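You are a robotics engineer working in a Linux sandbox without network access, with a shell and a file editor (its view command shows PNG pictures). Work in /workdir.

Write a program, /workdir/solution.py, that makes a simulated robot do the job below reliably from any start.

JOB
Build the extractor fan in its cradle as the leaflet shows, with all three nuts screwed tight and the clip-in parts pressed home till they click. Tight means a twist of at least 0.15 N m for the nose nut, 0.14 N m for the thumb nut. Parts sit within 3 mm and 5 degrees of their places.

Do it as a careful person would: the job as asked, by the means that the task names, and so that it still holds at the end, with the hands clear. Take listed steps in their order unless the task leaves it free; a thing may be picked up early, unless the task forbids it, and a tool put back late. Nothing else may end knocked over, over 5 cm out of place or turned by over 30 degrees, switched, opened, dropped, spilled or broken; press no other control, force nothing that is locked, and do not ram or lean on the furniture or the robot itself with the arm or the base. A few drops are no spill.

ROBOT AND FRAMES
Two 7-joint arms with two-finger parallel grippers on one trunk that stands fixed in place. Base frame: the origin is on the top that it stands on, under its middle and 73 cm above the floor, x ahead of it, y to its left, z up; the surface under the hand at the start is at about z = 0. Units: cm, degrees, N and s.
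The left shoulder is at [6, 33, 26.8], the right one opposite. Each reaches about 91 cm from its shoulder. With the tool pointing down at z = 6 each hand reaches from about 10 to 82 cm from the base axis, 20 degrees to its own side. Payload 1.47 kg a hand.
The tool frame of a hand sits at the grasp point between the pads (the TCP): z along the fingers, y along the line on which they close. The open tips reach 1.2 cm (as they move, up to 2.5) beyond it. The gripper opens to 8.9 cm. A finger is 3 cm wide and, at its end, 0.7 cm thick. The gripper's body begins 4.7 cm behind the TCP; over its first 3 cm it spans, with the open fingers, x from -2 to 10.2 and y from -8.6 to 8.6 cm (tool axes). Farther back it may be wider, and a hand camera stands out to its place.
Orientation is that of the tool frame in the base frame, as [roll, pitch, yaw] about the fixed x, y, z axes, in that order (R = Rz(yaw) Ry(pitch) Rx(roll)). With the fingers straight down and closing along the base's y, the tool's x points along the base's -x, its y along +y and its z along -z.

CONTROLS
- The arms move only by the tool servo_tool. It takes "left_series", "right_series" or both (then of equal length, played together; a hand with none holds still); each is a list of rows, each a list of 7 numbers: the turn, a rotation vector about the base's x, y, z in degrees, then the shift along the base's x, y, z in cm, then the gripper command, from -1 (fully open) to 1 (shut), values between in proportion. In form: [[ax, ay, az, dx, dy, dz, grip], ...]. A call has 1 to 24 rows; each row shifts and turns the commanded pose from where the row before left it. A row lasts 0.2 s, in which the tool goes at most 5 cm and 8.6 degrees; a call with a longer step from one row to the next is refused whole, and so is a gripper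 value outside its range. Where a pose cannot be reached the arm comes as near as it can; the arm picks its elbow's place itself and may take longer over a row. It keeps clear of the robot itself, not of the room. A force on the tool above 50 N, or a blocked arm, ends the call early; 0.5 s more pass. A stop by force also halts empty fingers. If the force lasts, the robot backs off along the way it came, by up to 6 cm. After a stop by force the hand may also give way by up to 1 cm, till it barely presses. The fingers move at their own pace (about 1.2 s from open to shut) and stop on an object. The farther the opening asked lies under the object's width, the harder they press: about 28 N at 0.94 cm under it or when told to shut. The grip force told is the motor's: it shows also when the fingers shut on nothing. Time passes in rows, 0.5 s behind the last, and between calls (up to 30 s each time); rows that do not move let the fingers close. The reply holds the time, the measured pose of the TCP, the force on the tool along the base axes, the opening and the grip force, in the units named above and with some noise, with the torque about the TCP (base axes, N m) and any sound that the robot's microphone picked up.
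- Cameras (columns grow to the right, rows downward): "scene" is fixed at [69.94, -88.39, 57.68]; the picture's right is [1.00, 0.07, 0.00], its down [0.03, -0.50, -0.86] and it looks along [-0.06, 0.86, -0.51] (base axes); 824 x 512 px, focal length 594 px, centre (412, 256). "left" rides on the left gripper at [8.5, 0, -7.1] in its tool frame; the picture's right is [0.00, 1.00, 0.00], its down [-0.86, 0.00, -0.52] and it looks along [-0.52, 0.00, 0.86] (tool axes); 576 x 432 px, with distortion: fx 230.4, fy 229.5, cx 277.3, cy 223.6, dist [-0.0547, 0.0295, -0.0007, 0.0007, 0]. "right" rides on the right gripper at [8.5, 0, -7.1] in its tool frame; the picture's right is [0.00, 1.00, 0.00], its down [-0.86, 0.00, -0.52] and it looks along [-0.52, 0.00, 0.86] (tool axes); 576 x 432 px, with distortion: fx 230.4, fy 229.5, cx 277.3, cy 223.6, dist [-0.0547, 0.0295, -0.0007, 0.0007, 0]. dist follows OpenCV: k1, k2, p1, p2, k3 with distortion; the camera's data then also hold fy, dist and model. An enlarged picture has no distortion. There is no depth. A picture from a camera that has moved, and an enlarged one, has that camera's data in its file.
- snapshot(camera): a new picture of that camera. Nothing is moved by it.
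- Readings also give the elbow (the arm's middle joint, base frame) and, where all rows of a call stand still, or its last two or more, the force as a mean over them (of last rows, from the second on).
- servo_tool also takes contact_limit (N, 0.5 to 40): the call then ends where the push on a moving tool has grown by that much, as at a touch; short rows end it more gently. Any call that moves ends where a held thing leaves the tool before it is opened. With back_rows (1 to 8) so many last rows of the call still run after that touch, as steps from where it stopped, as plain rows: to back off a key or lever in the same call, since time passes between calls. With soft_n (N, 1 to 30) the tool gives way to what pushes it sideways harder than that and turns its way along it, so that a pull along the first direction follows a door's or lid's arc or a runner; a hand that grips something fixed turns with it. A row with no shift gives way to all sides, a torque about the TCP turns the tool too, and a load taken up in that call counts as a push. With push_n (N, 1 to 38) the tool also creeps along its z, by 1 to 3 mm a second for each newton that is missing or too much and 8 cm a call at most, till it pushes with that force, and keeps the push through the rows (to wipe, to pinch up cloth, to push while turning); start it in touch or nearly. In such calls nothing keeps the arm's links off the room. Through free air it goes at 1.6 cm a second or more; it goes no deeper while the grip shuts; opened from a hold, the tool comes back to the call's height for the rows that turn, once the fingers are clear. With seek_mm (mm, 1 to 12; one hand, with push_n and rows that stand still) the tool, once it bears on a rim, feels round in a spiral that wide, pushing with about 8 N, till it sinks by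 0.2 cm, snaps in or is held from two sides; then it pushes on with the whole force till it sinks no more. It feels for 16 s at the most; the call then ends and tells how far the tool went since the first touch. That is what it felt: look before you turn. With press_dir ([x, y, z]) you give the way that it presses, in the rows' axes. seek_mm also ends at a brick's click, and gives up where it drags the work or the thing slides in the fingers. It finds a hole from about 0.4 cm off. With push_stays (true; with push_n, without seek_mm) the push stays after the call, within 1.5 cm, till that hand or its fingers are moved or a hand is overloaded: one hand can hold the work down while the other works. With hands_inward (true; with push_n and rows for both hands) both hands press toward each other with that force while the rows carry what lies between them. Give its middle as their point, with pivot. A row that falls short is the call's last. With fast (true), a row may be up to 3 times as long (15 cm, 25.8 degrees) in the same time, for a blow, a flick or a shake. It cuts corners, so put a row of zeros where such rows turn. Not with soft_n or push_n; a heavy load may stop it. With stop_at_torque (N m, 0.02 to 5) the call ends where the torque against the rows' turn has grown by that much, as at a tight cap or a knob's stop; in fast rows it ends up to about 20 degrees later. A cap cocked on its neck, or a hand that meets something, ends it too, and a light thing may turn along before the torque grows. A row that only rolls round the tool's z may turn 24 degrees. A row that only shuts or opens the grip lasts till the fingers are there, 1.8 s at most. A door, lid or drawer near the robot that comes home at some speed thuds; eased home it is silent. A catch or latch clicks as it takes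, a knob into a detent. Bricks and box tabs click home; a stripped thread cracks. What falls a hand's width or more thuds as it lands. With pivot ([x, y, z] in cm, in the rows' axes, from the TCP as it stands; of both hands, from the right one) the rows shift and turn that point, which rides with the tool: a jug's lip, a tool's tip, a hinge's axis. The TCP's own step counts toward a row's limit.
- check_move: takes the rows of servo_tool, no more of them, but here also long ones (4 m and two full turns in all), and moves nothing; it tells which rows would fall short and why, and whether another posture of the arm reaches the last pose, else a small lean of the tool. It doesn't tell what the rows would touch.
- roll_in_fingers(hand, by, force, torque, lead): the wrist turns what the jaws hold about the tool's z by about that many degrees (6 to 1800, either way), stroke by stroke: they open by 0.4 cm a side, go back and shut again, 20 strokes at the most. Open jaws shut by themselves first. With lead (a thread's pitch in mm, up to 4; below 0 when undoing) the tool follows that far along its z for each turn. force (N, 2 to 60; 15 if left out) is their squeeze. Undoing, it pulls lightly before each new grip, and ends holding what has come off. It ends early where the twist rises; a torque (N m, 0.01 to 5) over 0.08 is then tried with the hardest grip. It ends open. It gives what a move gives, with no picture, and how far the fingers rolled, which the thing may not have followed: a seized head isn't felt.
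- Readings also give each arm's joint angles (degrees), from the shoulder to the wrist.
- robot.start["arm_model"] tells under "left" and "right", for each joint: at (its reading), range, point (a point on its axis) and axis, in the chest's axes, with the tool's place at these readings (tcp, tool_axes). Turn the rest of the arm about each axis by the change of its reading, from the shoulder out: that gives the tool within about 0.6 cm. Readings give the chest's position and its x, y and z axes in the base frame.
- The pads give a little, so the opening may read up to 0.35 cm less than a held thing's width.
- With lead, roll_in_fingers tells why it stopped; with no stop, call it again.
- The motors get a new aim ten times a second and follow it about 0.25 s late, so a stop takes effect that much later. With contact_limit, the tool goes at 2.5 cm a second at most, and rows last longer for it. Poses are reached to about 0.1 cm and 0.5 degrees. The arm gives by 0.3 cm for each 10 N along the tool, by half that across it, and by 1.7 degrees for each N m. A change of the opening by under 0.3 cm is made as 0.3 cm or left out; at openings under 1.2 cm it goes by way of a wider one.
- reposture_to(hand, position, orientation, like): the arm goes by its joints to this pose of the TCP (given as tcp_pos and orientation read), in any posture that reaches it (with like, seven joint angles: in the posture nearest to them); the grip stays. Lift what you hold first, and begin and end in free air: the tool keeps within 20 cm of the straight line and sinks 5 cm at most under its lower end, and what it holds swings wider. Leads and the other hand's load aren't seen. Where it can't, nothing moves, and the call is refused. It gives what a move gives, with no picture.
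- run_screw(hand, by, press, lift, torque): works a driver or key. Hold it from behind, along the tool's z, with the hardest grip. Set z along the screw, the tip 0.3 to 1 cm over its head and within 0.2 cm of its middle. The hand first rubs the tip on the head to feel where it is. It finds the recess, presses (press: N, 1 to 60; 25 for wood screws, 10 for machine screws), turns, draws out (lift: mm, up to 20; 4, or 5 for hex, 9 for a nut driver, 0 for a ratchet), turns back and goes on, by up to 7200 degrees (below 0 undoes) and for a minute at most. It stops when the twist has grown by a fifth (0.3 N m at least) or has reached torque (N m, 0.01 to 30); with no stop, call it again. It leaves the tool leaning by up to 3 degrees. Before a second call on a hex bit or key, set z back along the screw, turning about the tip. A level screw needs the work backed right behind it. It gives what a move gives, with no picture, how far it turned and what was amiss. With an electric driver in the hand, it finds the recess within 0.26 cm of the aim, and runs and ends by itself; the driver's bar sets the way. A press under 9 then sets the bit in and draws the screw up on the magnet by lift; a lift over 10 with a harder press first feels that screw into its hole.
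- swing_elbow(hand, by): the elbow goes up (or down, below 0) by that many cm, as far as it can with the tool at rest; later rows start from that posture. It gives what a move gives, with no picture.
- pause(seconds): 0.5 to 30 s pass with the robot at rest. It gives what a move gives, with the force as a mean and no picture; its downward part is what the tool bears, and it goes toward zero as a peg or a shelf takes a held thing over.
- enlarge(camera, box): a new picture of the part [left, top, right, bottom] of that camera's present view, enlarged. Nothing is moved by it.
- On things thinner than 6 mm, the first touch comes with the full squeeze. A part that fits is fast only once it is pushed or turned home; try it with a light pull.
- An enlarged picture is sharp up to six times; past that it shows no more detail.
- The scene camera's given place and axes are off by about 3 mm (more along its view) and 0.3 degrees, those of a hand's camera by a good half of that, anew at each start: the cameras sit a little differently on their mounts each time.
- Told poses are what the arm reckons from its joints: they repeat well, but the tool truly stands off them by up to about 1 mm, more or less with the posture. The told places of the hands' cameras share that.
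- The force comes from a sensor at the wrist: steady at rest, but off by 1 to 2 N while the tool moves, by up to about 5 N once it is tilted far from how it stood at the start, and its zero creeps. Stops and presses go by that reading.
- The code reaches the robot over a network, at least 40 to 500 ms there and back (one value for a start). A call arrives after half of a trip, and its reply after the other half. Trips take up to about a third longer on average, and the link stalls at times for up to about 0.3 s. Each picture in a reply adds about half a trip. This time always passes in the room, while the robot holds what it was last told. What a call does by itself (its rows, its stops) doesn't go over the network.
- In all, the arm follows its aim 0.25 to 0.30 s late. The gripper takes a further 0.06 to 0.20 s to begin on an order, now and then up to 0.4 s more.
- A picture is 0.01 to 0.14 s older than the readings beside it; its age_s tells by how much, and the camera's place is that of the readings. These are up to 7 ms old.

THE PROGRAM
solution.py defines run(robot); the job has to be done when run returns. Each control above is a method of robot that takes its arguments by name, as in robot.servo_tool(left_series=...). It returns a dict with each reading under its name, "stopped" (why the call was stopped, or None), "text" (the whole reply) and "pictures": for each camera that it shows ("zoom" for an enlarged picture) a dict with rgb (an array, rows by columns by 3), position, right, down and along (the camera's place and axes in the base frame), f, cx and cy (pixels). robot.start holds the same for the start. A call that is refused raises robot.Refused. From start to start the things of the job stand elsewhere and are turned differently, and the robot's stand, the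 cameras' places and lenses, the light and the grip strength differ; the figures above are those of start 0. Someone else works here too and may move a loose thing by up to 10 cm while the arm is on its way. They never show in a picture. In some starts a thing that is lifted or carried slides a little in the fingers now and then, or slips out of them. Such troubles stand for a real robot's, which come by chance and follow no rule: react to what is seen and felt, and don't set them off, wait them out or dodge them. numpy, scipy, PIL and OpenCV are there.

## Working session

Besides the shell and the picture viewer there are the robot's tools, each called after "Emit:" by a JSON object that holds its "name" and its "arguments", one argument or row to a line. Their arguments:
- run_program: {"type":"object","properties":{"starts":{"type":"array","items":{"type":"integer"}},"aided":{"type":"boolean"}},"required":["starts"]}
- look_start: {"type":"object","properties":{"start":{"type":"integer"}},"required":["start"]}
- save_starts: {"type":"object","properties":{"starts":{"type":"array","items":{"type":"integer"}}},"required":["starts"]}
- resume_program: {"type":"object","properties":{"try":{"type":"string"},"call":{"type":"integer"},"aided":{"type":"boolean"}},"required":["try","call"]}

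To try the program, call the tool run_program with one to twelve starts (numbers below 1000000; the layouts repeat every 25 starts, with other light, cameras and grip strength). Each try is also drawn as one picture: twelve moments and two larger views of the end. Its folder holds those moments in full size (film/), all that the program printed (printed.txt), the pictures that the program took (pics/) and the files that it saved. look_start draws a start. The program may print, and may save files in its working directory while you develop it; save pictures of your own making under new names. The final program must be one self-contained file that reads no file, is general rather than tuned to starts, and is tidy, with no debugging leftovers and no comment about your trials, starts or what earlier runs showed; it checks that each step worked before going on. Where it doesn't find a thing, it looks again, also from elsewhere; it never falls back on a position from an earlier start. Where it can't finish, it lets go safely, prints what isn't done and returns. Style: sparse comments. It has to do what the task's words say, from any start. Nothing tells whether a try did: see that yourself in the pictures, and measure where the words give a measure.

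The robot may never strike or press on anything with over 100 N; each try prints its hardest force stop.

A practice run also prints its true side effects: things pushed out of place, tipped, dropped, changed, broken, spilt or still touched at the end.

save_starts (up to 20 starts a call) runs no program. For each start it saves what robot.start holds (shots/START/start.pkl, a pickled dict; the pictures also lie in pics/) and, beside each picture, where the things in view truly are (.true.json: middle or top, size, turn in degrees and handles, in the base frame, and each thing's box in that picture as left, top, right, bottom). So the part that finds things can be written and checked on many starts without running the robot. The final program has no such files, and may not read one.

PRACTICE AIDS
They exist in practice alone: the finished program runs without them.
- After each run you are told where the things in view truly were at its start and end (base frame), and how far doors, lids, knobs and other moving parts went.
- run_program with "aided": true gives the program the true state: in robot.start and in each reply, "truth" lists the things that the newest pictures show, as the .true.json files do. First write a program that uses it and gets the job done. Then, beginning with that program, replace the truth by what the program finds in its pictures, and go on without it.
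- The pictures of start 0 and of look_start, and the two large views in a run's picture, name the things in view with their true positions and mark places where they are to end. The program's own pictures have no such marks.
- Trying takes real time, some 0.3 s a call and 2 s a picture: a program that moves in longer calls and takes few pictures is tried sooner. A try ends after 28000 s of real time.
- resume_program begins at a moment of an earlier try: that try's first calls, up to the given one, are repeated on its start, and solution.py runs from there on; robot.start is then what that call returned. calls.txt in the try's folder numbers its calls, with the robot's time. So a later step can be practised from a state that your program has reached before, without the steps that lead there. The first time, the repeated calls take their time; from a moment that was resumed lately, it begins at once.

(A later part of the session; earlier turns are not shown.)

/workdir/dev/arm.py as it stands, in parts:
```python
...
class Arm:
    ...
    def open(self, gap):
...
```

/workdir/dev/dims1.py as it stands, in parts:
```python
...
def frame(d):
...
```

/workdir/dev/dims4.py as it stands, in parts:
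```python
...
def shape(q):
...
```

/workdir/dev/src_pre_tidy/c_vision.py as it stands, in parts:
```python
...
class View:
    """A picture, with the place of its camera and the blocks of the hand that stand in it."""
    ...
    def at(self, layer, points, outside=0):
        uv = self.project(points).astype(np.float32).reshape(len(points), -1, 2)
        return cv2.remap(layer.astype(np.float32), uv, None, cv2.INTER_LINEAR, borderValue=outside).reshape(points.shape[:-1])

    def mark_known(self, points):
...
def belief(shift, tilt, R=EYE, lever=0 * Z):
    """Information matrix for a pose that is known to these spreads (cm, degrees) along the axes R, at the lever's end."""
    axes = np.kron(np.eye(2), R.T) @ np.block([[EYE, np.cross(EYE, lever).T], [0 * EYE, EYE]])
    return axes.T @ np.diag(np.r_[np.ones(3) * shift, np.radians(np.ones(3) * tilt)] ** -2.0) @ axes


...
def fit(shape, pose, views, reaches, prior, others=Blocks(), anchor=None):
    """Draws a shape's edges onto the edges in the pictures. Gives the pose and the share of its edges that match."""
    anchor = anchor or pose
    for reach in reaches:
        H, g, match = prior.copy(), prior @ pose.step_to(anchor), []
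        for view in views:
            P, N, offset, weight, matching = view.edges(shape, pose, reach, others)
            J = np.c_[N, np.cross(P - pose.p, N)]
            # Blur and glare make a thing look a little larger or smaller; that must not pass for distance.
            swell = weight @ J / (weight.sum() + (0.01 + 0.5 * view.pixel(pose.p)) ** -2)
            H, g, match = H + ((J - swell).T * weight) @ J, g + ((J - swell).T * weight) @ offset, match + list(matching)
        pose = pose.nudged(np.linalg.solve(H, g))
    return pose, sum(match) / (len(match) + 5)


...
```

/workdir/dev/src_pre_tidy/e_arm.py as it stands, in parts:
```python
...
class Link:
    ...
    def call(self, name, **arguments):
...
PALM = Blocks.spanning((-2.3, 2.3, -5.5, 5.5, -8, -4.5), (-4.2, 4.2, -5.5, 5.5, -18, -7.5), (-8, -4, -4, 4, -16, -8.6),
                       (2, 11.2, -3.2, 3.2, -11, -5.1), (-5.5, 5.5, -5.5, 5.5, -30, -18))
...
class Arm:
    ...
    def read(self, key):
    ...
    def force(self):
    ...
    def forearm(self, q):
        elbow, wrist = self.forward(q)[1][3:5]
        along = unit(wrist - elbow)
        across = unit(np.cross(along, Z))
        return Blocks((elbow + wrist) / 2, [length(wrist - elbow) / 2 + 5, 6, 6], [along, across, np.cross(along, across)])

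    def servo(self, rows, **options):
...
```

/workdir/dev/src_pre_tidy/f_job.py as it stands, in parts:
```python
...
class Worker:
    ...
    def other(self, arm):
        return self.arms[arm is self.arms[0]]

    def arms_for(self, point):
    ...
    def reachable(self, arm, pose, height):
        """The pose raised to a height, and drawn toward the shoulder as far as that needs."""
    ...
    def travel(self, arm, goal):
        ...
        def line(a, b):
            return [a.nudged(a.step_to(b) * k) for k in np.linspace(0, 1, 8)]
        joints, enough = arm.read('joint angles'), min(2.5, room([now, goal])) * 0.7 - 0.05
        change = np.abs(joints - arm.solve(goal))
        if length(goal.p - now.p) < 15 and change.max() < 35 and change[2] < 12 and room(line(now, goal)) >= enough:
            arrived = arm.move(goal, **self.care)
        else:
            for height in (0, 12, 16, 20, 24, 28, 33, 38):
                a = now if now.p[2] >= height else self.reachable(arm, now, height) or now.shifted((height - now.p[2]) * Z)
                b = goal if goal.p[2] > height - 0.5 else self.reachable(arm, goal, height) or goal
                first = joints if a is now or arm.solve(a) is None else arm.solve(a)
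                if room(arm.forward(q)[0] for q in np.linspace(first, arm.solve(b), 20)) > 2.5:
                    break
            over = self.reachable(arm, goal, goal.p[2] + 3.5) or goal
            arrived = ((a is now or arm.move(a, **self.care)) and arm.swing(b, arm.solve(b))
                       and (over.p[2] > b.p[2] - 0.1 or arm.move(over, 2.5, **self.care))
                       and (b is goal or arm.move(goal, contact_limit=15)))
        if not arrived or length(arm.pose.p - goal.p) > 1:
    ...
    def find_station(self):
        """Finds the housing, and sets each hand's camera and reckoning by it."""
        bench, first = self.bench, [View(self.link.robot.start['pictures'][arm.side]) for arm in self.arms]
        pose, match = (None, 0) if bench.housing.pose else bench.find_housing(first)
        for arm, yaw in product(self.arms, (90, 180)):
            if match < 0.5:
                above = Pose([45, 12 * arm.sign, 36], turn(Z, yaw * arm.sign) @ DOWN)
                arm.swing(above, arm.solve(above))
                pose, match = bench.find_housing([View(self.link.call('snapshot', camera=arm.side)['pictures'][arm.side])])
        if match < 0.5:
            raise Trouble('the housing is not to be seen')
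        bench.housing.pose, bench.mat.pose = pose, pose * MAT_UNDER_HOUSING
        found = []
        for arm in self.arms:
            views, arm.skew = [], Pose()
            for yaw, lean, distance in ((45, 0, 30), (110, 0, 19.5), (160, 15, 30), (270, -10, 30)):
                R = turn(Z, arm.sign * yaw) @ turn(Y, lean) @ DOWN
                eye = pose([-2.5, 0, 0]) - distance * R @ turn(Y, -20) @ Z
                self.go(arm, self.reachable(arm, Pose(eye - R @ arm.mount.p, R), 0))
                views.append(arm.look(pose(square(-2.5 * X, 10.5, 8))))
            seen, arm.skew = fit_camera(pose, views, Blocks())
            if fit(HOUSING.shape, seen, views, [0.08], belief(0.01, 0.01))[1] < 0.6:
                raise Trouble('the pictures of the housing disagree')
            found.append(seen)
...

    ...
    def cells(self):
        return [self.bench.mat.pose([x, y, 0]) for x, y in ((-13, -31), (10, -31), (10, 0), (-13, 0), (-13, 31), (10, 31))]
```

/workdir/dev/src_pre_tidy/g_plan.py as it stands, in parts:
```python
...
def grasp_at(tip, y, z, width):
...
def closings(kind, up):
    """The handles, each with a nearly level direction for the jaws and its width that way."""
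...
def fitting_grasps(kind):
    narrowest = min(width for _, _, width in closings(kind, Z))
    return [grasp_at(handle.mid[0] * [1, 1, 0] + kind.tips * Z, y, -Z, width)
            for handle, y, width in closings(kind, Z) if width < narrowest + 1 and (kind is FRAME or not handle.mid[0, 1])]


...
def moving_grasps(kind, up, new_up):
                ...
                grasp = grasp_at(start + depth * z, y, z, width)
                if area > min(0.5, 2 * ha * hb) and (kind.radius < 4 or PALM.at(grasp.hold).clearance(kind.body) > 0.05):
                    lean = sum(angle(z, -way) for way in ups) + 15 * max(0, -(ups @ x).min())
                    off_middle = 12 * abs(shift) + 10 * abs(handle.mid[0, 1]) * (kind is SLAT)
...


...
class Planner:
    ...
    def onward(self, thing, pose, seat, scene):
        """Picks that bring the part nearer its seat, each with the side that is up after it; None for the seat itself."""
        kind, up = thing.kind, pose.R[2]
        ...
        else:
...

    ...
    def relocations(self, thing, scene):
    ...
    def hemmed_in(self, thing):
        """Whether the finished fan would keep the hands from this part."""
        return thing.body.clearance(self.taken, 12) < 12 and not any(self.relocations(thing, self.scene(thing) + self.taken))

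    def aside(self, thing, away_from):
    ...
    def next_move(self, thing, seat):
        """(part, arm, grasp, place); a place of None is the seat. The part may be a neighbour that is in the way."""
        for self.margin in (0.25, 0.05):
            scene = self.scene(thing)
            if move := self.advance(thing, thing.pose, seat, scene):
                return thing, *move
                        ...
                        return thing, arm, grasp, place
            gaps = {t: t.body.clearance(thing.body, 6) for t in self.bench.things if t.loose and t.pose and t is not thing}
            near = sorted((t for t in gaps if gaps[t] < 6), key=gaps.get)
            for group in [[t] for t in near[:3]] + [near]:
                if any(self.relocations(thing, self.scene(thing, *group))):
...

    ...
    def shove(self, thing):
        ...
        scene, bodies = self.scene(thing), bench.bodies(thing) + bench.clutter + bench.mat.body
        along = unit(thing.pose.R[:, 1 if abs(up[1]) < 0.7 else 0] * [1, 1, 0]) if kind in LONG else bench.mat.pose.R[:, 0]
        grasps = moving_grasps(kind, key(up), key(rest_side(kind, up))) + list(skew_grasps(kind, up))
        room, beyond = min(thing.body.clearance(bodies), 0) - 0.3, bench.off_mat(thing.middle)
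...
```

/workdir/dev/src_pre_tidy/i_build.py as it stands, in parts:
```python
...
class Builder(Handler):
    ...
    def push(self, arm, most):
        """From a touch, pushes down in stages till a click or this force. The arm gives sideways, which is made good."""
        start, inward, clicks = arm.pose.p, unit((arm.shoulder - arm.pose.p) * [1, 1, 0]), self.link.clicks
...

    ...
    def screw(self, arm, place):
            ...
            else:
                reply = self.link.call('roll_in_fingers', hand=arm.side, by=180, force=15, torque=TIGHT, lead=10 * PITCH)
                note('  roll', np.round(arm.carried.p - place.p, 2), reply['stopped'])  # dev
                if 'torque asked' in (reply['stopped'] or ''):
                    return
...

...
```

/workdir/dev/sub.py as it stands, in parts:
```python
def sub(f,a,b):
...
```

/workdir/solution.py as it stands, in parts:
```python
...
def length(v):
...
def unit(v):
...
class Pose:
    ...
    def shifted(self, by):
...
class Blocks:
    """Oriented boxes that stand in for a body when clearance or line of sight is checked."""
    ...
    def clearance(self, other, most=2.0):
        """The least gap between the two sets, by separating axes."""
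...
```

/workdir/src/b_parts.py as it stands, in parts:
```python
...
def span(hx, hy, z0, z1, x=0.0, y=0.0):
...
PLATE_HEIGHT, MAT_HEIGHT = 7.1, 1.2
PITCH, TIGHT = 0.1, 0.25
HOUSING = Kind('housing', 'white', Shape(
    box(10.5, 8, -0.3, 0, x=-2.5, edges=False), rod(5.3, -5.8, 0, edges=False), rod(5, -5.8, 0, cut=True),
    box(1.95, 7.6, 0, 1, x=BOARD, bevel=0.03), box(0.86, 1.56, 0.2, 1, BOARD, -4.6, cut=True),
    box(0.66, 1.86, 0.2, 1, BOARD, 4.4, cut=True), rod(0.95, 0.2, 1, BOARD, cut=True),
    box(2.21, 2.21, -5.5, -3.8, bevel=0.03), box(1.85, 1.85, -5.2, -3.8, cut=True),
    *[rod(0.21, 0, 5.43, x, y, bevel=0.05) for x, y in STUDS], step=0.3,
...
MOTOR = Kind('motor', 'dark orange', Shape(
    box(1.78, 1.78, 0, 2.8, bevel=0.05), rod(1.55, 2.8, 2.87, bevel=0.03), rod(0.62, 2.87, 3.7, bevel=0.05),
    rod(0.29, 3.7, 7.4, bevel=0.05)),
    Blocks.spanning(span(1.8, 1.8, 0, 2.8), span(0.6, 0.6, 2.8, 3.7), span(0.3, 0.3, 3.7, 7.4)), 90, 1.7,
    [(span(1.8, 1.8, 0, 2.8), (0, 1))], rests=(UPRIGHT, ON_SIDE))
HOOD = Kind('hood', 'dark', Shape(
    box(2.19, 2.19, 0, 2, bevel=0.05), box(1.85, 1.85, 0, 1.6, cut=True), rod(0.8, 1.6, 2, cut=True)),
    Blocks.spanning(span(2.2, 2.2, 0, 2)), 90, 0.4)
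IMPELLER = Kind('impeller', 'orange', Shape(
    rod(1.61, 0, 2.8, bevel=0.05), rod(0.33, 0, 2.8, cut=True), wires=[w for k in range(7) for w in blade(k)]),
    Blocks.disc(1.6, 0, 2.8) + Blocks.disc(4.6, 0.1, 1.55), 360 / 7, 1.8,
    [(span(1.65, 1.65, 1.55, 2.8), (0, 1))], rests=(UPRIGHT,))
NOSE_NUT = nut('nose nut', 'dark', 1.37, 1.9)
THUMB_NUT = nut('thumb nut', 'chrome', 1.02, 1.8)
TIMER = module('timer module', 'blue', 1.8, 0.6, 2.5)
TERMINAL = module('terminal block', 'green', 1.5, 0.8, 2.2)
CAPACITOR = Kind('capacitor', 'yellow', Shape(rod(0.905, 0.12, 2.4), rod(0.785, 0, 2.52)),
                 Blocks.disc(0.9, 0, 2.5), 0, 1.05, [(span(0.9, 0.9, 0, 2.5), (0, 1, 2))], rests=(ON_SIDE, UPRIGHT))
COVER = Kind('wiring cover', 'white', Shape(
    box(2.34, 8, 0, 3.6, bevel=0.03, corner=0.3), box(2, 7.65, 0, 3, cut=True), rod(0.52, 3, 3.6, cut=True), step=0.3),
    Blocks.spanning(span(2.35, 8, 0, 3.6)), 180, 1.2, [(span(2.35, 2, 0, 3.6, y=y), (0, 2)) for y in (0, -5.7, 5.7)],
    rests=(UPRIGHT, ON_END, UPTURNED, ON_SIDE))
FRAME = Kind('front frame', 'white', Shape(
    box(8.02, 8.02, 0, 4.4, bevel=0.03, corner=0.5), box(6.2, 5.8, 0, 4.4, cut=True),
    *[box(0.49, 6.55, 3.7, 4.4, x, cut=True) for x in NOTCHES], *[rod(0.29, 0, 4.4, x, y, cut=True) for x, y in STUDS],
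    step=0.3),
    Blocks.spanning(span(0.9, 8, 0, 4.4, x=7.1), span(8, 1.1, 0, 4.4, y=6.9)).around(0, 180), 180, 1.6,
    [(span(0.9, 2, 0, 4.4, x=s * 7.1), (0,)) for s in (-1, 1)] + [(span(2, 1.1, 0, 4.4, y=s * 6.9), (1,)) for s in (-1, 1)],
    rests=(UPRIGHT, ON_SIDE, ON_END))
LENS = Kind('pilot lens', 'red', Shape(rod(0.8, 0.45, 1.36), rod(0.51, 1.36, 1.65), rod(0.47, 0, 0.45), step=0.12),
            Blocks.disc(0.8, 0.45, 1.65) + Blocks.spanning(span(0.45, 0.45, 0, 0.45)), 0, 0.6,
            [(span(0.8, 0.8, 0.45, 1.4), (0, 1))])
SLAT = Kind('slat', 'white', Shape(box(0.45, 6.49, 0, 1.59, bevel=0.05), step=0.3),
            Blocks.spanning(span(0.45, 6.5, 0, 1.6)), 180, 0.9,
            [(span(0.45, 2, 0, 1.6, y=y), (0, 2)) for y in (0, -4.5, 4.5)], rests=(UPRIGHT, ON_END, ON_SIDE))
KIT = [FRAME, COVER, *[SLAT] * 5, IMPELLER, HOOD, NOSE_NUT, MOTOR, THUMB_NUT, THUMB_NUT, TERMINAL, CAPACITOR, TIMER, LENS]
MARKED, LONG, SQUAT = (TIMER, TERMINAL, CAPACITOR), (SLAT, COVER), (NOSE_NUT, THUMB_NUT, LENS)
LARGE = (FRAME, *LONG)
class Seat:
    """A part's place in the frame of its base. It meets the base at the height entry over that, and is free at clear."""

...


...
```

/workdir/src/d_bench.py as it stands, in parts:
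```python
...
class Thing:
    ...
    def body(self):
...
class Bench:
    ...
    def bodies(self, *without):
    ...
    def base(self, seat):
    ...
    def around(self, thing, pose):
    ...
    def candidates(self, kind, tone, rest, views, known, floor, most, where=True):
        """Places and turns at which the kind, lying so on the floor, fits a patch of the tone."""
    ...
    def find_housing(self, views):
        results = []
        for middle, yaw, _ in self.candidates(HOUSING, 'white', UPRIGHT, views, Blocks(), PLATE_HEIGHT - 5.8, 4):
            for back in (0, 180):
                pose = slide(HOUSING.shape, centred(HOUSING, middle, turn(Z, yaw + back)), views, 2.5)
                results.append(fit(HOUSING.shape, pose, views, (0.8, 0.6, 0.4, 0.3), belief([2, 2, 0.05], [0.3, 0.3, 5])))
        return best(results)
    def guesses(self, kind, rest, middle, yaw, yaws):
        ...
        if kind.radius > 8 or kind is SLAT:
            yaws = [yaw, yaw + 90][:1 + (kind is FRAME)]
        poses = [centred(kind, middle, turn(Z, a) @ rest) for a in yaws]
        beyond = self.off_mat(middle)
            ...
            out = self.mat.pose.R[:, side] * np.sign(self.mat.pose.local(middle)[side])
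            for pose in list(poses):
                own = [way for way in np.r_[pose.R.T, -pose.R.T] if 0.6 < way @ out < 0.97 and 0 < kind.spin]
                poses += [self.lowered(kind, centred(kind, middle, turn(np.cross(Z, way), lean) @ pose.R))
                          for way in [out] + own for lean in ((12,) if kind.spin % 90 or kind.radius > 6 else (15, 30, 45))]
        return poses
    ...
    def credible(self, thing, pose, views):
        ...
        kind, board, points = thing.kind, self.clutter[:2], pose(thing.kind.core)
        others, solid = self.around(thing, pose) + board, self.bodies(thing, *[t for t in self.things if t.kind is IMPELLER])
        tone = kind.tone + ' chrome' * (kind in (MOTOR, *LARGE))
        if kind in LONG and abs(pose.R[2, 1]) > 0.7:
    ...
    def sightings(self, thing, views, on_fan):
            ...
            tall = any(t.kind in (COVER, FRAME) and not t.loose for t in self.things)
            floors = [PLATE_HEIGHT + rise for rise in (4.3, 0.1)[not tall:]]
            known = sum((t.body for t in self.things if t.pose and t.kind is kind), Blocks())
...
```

```bash
cd /workdir && python3 - <<'EOF'
exec(open('/workdir/dev/sub.py').read())
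sub('b_parts.py', """    [(span(0.9, 2, 0, 4.4, x=s * 7.1), (0,)) for s in (-1, 1)] + [(span(2, 1.1, 0, 4.4, y=s * 6.9), (1,)) for s in (-1, 1)],
""", """    [(span(0.9, 2, 0, 4.4, x=x), (0,)) for x in (-7.1, 7.1)] + [(span(2, 1.1, 0, 4.4, y=y), (1,)) for y in (-6.9, 6.9)],
""")
sub('b_parts.py', """KIT = [FRAME, COVER, *[SLAT] * 5, IMPELLER, HOOD, NOSE_NUT, MOTOR, THUMB_NUT, THUMB_NUT, TERMINAL, CAPACITOR, TIMER, LENS]
""", """KIT = [FRAME, COVER, *[SLAT] * 5, IMPELLER, HOOD, NOSE_NUT, MOTOR, *[THUMB_NUT] * 2, TERMINAL, CAPACITOR, TIMER, LENS]
""")
sub('b_parts.py', '''"""A part's place in the frame of its base. It meets the base at the height entry over that, and is free at clear."""''',
 '''"""A part's place in its base's frame. It meets the base at the height entry over that, and is free at clear."""''')
sub('c_vision.py', """        return cv2.remap(layer.astype(np.float32), uv, None, cv2.INTER_LINEAR, borderValue=outside).reshape(points.shape[:-1])
""", """        values = cv2.remap(layer.astype(np.float32), uv, None, cv2.INTER_LINEAR, borderValue=outside)
        return values.reshape(points.shape[:-1])
""")
sub('c_vision.py', '''"""Information matrix for a pose that is known to these spreads (cm, degrees) along the axes R, at the lever's end."""''',
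 '''"""Information matrix for a pose known to these spreads (cm, degrees) along the axes R, at the lever's end."""''')
sub('c_vision.py', """            H, g, match = H + ((J - swell).T * weight) @ J, g + ((J - swell).T * weight) @ offset, match + list(matching)
""", """            pull = (J - swell).T * weight
            H, g, match = H + pull @ J, g + pull @ offset, match + list(matching)
""")
sub('d_bench.py', """        results = []
        for middle, yaw, _ in self.candidates(HOUSING""", """        results, prior = [], belief([2, 2, 0.05], [0.3, 0.3, 5])
        for middle, yaw, _ in self.candidates(HOUSING""")
sub('d_bench.py', "(0.8, 0.6, 0.4, 0.3), belief([2, 2, 0.05], [0.3, 0.3, 5])))", "(0.8, 0.6, 0.4, 0.3), prior))")
sub('d_bench.py', """            for pose in list(poses):
""", """            leans = (12,) if kind.spin % 90 or kind.radius > 6 else (15, 30, 45)
            for pose in list(poses):
""")
sub('d_bench.py', "for way in [out] + own for lean in ((12,) if kind.spin % 90 or kind.radius > 6 else (15, 30, 45))]", "for way in [out] + own for lean in leans]")
sub('d_bench.py', """        others, solid = self.around(thing, pose) + board, self.bodies(thing, *[t for t in self.things if t.kind is IMPELLER])
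""", """        others = self.around(thing, pose) + board
        solid = self.bodies(thing, *[t for t in self.things if t.kind is IMPELLER])
""")
sub('e_arm.py', """        return Blocks((elbow + wrist) / 2, [length(wrist - elbow) / 2 + 5, 6, 6], [along, across, np.cross(along, across)])
""", """        half = [length(wrist - elbow) / 2 + 5, 6, 6]
        return Blocks((elbow + wrist) / 2, half, [along, across, np.cross(along, across)])
""")
sub('f_job.py', """                a = now if now.p[2] >= height else self.reachable(arm, now, height) or now.shifted((height - now.p[2]) * Z)
""", """                rise = height - now.p[2]
                a = now if rise <= 0 else self.reachable(arm, now, height) or now.shifted(rise * Z)
""")
sub('f_job.py', """                pose, match = bench.find_housing([View(self.link.call('snapshot', camera=arm.side)['pictures'][arm.side])])
""", """                picture = self.link.call('snapshot', camera=arm.side)['pictures'][arm.side]
                pose, match = bench.find_housing([View(picture)])
""")
sub('f_job.py', """        return [self.bench.mat.pose([x, y, 0]) for x, y in ((-13, -31), (10, -31), (10, 0), (-13, 0), (-13, 31), (10, 31))]
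""", """        patches = (-13, -31), (10, -31), (10, 0), (-13, 0), (-13, 31), (10, 31)
        return [self.bench.mat.pose([x, y, 0]) for x, y in patches]
""")
sub('g_plan.py', """    return [grasp_at(handle.mid[0] * [1, 1, 0] + kind.tips * Z, y, -Z, width)
            for handle, y, width in closings(kind, Z) if width < narrowest + 1 and (kind is FRAME or not handle.mid[0, 1])]
""", """    return [grasp_at(handle.mid[0] * [1, 1, 0] + kind.tips * Z, y, -Z, width) for handle, y, width in closings(kind, Z)
            if width < narrowest + 1 and (kind is FRAME or not handle.mid[0, 1])]
""")
sub('g_plan.py', """                if area > min(0.5, 2 * ha * hb) and (kind.radius < 4 or PALM.at(grasp.hold).clearance(kind.body) > 0.05):
""", """                if area > min(0.5, 2 * ha * hb) and \\
                        (kind.radius < 4 or PALM.at(grasp.hold).clearance(kind.body) > 0.05):
""")
sub('g_plan.py', '''"""Picks that bring the part nearer its seat, each with the side that is up after it; None for the seat itself."""''',
 '''"""Picks that bring the part nearer its seat, each with the side that is then up; None for the seat itself."""''')
sub('g_plan.py', """        return thing.body.clearance(self.taken, 12) < 12 and not any(self.relocations(thing, self.scene(thing) + self.taken))
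""", """        near = thing.body.clearance(self.taken, 12) < 12
        return near and not any(self.relocations(thing, self.scene(thing) + self.taken))
""")
sub('g_plan.py', """            gaps = {t: t.body.clearance(thing.body, 6) for t in self.bench.things if t.loose and t.pose and t is not thing}
""", """            gaps = {t: t.body.clearance(thing.body, 6) for t in self.bench.things
                    if t.loose and t.pose and t is not thing}
""")
sub('g_plan.py', """        along = unit(thing.pose.R[:, 1 if abs(up[1]) < 0.7 else 0] * [1, 1, 0]) if kind in LONG else bench.mat.pose.R[:, 0]
""", """        along = thing.pose.R[:, 1 if abs(up[1]) < 0.7 else 0] if kind in LONG else bench.mat.pose.R[:, 0]
        along = unit(along * [1, 1, 0])
""")
sub('i_build.py', '''"""From a touch, pushes down in stages till a click or this force. The arm gives sideways, which is made good."""''',
 '''"""From a touch, pushes down in stages till a click or this force, and makes good the arm's sideways give."""''')
sub('i_build.py', """                reply = self.link.call('roll_in_fingers', hand=arm.side, by=180, force=15, torque=TIGHT, lead=10 * PITCH)
""", """                reply = self.link.call('roll_in_fingers', hand=arm.side, by=180, force=15, torque=TIGHT,
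                                       lead=10 * PITCH)
""")
sub('g_plan.py', """        for self.margin in (0.25, 0.05):
            scene = self.scene(thing)
""", """        for margin in (0.25, 0.05):
            self.margin = margin
            scene = self.scene(thing)
""")
sub('d_bench.py', "floors = [PLATE_HEIGHT + rise for rise in (4.3, 0.1)[not tall:]]", "floors = [PLATE_HEIGHT + rise for rise in ((4.3, 0.1) if tall else (0.1,))]")
sub('d_bench.py', """            yaws = [yaw, yaw + 90][:1 + (kind is FRAME)]
""", """            yaws = [yaw, yaw + 90] if kind is FRAME else [yaw]
""")
sub('f_job.py', "        return self.arms[arm is self.arms[0]]\n", "        return next(other for other in self.arms if other is not arm)\n")
EOF
./build.sh final;  awk 'length > 120 {print FNR": "length": "$0}' solution.py; python3 -m pyflakes solution.py 2>/dev/null; ./build.sh; cat dev/t9.py; cat dev/t10.py; nproc
```

```text
2005 solution.py
2104 solution.py
exec(open('/workdir/dev/off.py').read())
import glob
def plan(path):
    b=from_ck(path); P=b.planner; B=b.bench; out=[]
    for seat in SEATS:
        t0=time.time(); ths=[t for t in B.things if t.kind is seat.kind and t.loose and t.pose]
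        if not ths: out.append('MISSING '+seat.kind.name); continue
        th=min(ths,key=lambda t:(t.pose.tilt//10,t.middle[0]*(-1 if seat.pose.p[0]>6 else 1)))
        if seat.kind is COVER:
            for t in B.things:
                if t.loose and t.pose and t.kind not in (COVER,FRAME) and P.hemmed_in(t):
                    m=P.aside(t,P.taken); out.append(f'early {t.kind.name} {m and np.round(m[3].p)}')
                    if m: t.pose=m[3]
        if th.kind in MARKED and FLIP: th.pose=flipped(th.kind,th.pose)
        line=''
        for k in range(6):
            m=P.next_move(th,seat)
            if m is None: line+=' STUCK'; break
            t,arm,g,place=m; tool=t.pose*g.hold
            line+=f" {arm.side[0]}{'' if t is th else '['+t.kind.name+']'}{angle(tool.R[:,2],-Z):.0f}{'*' if g.slack<.5 else ''}{'!' if P.margin<.1 else ''}{'' if any(abs(g.width-w)<.02 for _,_,w in closings(t.kind,t.pose.R[2])) else 'SKEW'}"
            if place is None: break
            t.pose=place
        th.pose=B.base(seat).pose*seat.pose; th.loose=False
        dt=time.time()-t0
        if line.count(' ')>(2 if th.kind in MARKED else 1) or dt>4 or any(c in line for c in '*![S'): out.append(f'{seat.kind.name[:5]}{line}'+(f' ({dt:.0f}s)' if dt>4 else ''))
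    return f'{path[4:11]}: '+' | '.join(out)
FLIP='-f' in sys.argv
if __name__=='__main__':
    from multiprocessing import Pool
    cv2.setNumThreads(1)
    with Pool(2) as p:
        for r in p.imap(plan,sorted(f[len('/workdir/runs/'):] for f in glob.glob('/workdir/runs/03[2]_start*/ck00.pkl'))): print(r,flush=True)
exec(open('/workdir/dev/vw2.py').read().split("\nif __name__")[0])
import warnings; warnings.simplefilter('ignore')
def one(run):
    b=from_ck(run+'/ck00.pkl'); B=b.bench
    N=sorted(int(f.split('/')[-1].split('_')[0]) for f in glob.glob(f'/workdir/runs/{run}/pics/*_zoom.json'))
    V=views_of(run,b,N[8],N[19]); old=[t.pose for t in B.things]; c0=B.clutter; out=[]
    for t in B.things: t.pose=None
    B.find_clutter(V); out.append(f'{len(V)} leaflet moved {np.round(B.clutter.mid[0]-c0.mid[0],2)} {angle(B.clutter.axes[0][1],c0.axes[0][1]):.0f} cloth {len(B.clutter.mid)-2}/{len(c0.mid)-2}')
    for t in B.things:
        p,sc=B.search(t,V); t.pose=p if sc>.55 else None
        d=min([length(o(t.kind.middle)-p(t.kind.middle)) for o,u in zip(old,B.things) if o and u.kind is t.kind and p] or [99])
        if sc<.68 or d>.4: out.append(f'{t.kind.name} {sc:.2f} d={d:.1f} {p and show(p)}')
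    pickle.dump([t.pose and (t.pose.p,t.pose.R) for t in B.things],open(f'/workdir/dev/sv_{run}.pkl','wb'))
    return run+' '+' | '.join(out)
if __name__=='__main__':
    from multiprocessing import Pool
    cv2.setNumThreads(1)
    with Pool(2) as p:
        for r in p.imap(one,sorted(f.split('/')[-2] for a in sys.argv[1:] for f in glob.glob(f'/workdir/runs/{a}*/ck00.pkl'))): print(r,flush=True)
2
```

```bash
cd /workdir; time python3 dev/t9.py 2>&1 | cut -c1-400
```

```text
start13: impel r14 l0 | nose  l0 l0 | timer r0 r55 r0 | capac r15*SKEW r35 r0 | termi r0 l35 l0 | thumb l0 r0 | slat l9 l35 l35 l0 | slat l35 r35 l0
start14: nose  r0 l0 | timer r0 r55 r0 | thumb l0 r0
start15: timer r17 r55 r0 | capac r0* l35 l0 | termi r0 r35 r0 | thumb l0 r0
start16: nose  l0 l0 | timer r0 r55 r0 | capac r0 r35 r0 | thumb l0 r0
start17: termi r0 r35 r0 | thumb l0 r0
start18: motor l0 l35 l0 | nose  r0 l0 | timer r0 r55 r0 | thumb l0 r0 | slat l35 r35 l0
start19: impel r16 l0 | timer r14 l55 l0 | capac r0 r35 r0 | termi r0 r35 r0 | thumb l0 r0 | slat l0* | slat l35 l35 l0
start20: nose  l5 l0 | timer r0 r55 l0 | capac r0 r35 r0 | termi r5* l35 l0 | thumb l0 r0 | pilot r0 r10 r0 r0 | slat l0 l0 | slat l35 r35 l0
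start21: nose  l0 l0 | timer r0 r55 r0 | capac r0 r35 r0 | termi r0* | thumb l0 r0 | pilot r0* | slat l10 l0 | slat l35 r35 r0
start22: motor l0 l0 | nose  r22 l0 | timer r[pilot lens]0 r0 r55 r0 (6s) | capac r0 r35 l0 | thumb l0 r0 | slat l0* | slat l35 l35 l0
start23: timer r0 r55 r0 | capac r0 l35 l0 | termi r0 r35 l0 | thumb l0 r0 | pilot r10 r0
start24: nose  l11 l0 | timer r0 r55 r0 | capac r0 r35 r0 | termi r0 r35 r0 | thumb l0 r0 | slat l10 l0 | slat l35 l35 l0
real	0m22.503s
user	0m40.704s
sys	0m0.974s
```

```bash
cd /workdir && time python3 dev/t10.py 043 044 2>&1 | cut -c1-260
```

```text
043_start38 12 leaflet moved [0. 0. 0.] 0 cloth 7/7
043_start39 12 leaflet moved [0. 0. 0.] 0 cloth 7/7
043_start44 12 leaflet moved [0. 0. 0.] 0 cloth 7/7
043_start47 12 leaflet moved [0. 0. 0.] 0 cloth 6/6
043_start50 12 leaflet moved [0. 0. 0.] 0 cloth 7/7
043_start51 12 leaflet moved [0. 0. 0.] 0 cloth 7/7
043_start52 12 leaflet moved [0. 0. 0.] 0 cloth 7/7
043_start53 12 leaflet moved [0. 0. 0.] 0 cloth 7/7
043_start54 12 leaflet moved [0. 0. 0.] 0 cloth 7/7
043_start55 12 leaflet moved [0. 0. 0.] 0 cloth 7/7
043_start56 12 leaflet moved [0. 0. 0.] 0 cloth 6/6
043_start57 12 leaflet moved [0. 0. 0.] 0 cloth 7/7
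044_start58 12 leaflet moved [0. 0. 0.] 0 cloth 7/7
044_start59 12 leaflet moved [0. 0. 0.] 0 cloth 7/7
044_start60 12 leaflet moved [0. 0. 0.] 0 cloth 7/7
044_start61 12 leaflet moved [0. 0. 0.] 0 cloth 7/7
044_start62 12 leaflet moved [0. 0. 0.] 0 cloth 7/7 | thumb nut 0.67 d=0.0 [59.94 13.01  1.19] [ 0.   0.  -0.3]
044_start65 12 leaflet moved [0. 0. 0.] 0 cloth 7/7 | thumb nut 0.68 d=0.0 [63.36 11.96  1.22] [0.  0.  0.2]
044_start66 12 leaflet moved [0. 0. 0.] 0 cloth 7/7
044_start67 12 leaflet moved [0. 0. 0.] 0 cloth 7/7
044_start68 12 leaflet moved [0. 0. 0.] 0 cloth 7/7
044_start70 12 leaflet moved [0. 0. 0.] 0 cloth 7/7
044_start71 12 leaflet moved [0. 0. 0.] 0 cloth 6/6
044_start73 12 leaflet moved [0. 0. 0.] 0 cloth 7/7
real	5m13.755s
user	10m15.432s
sys	0m1.640s
```

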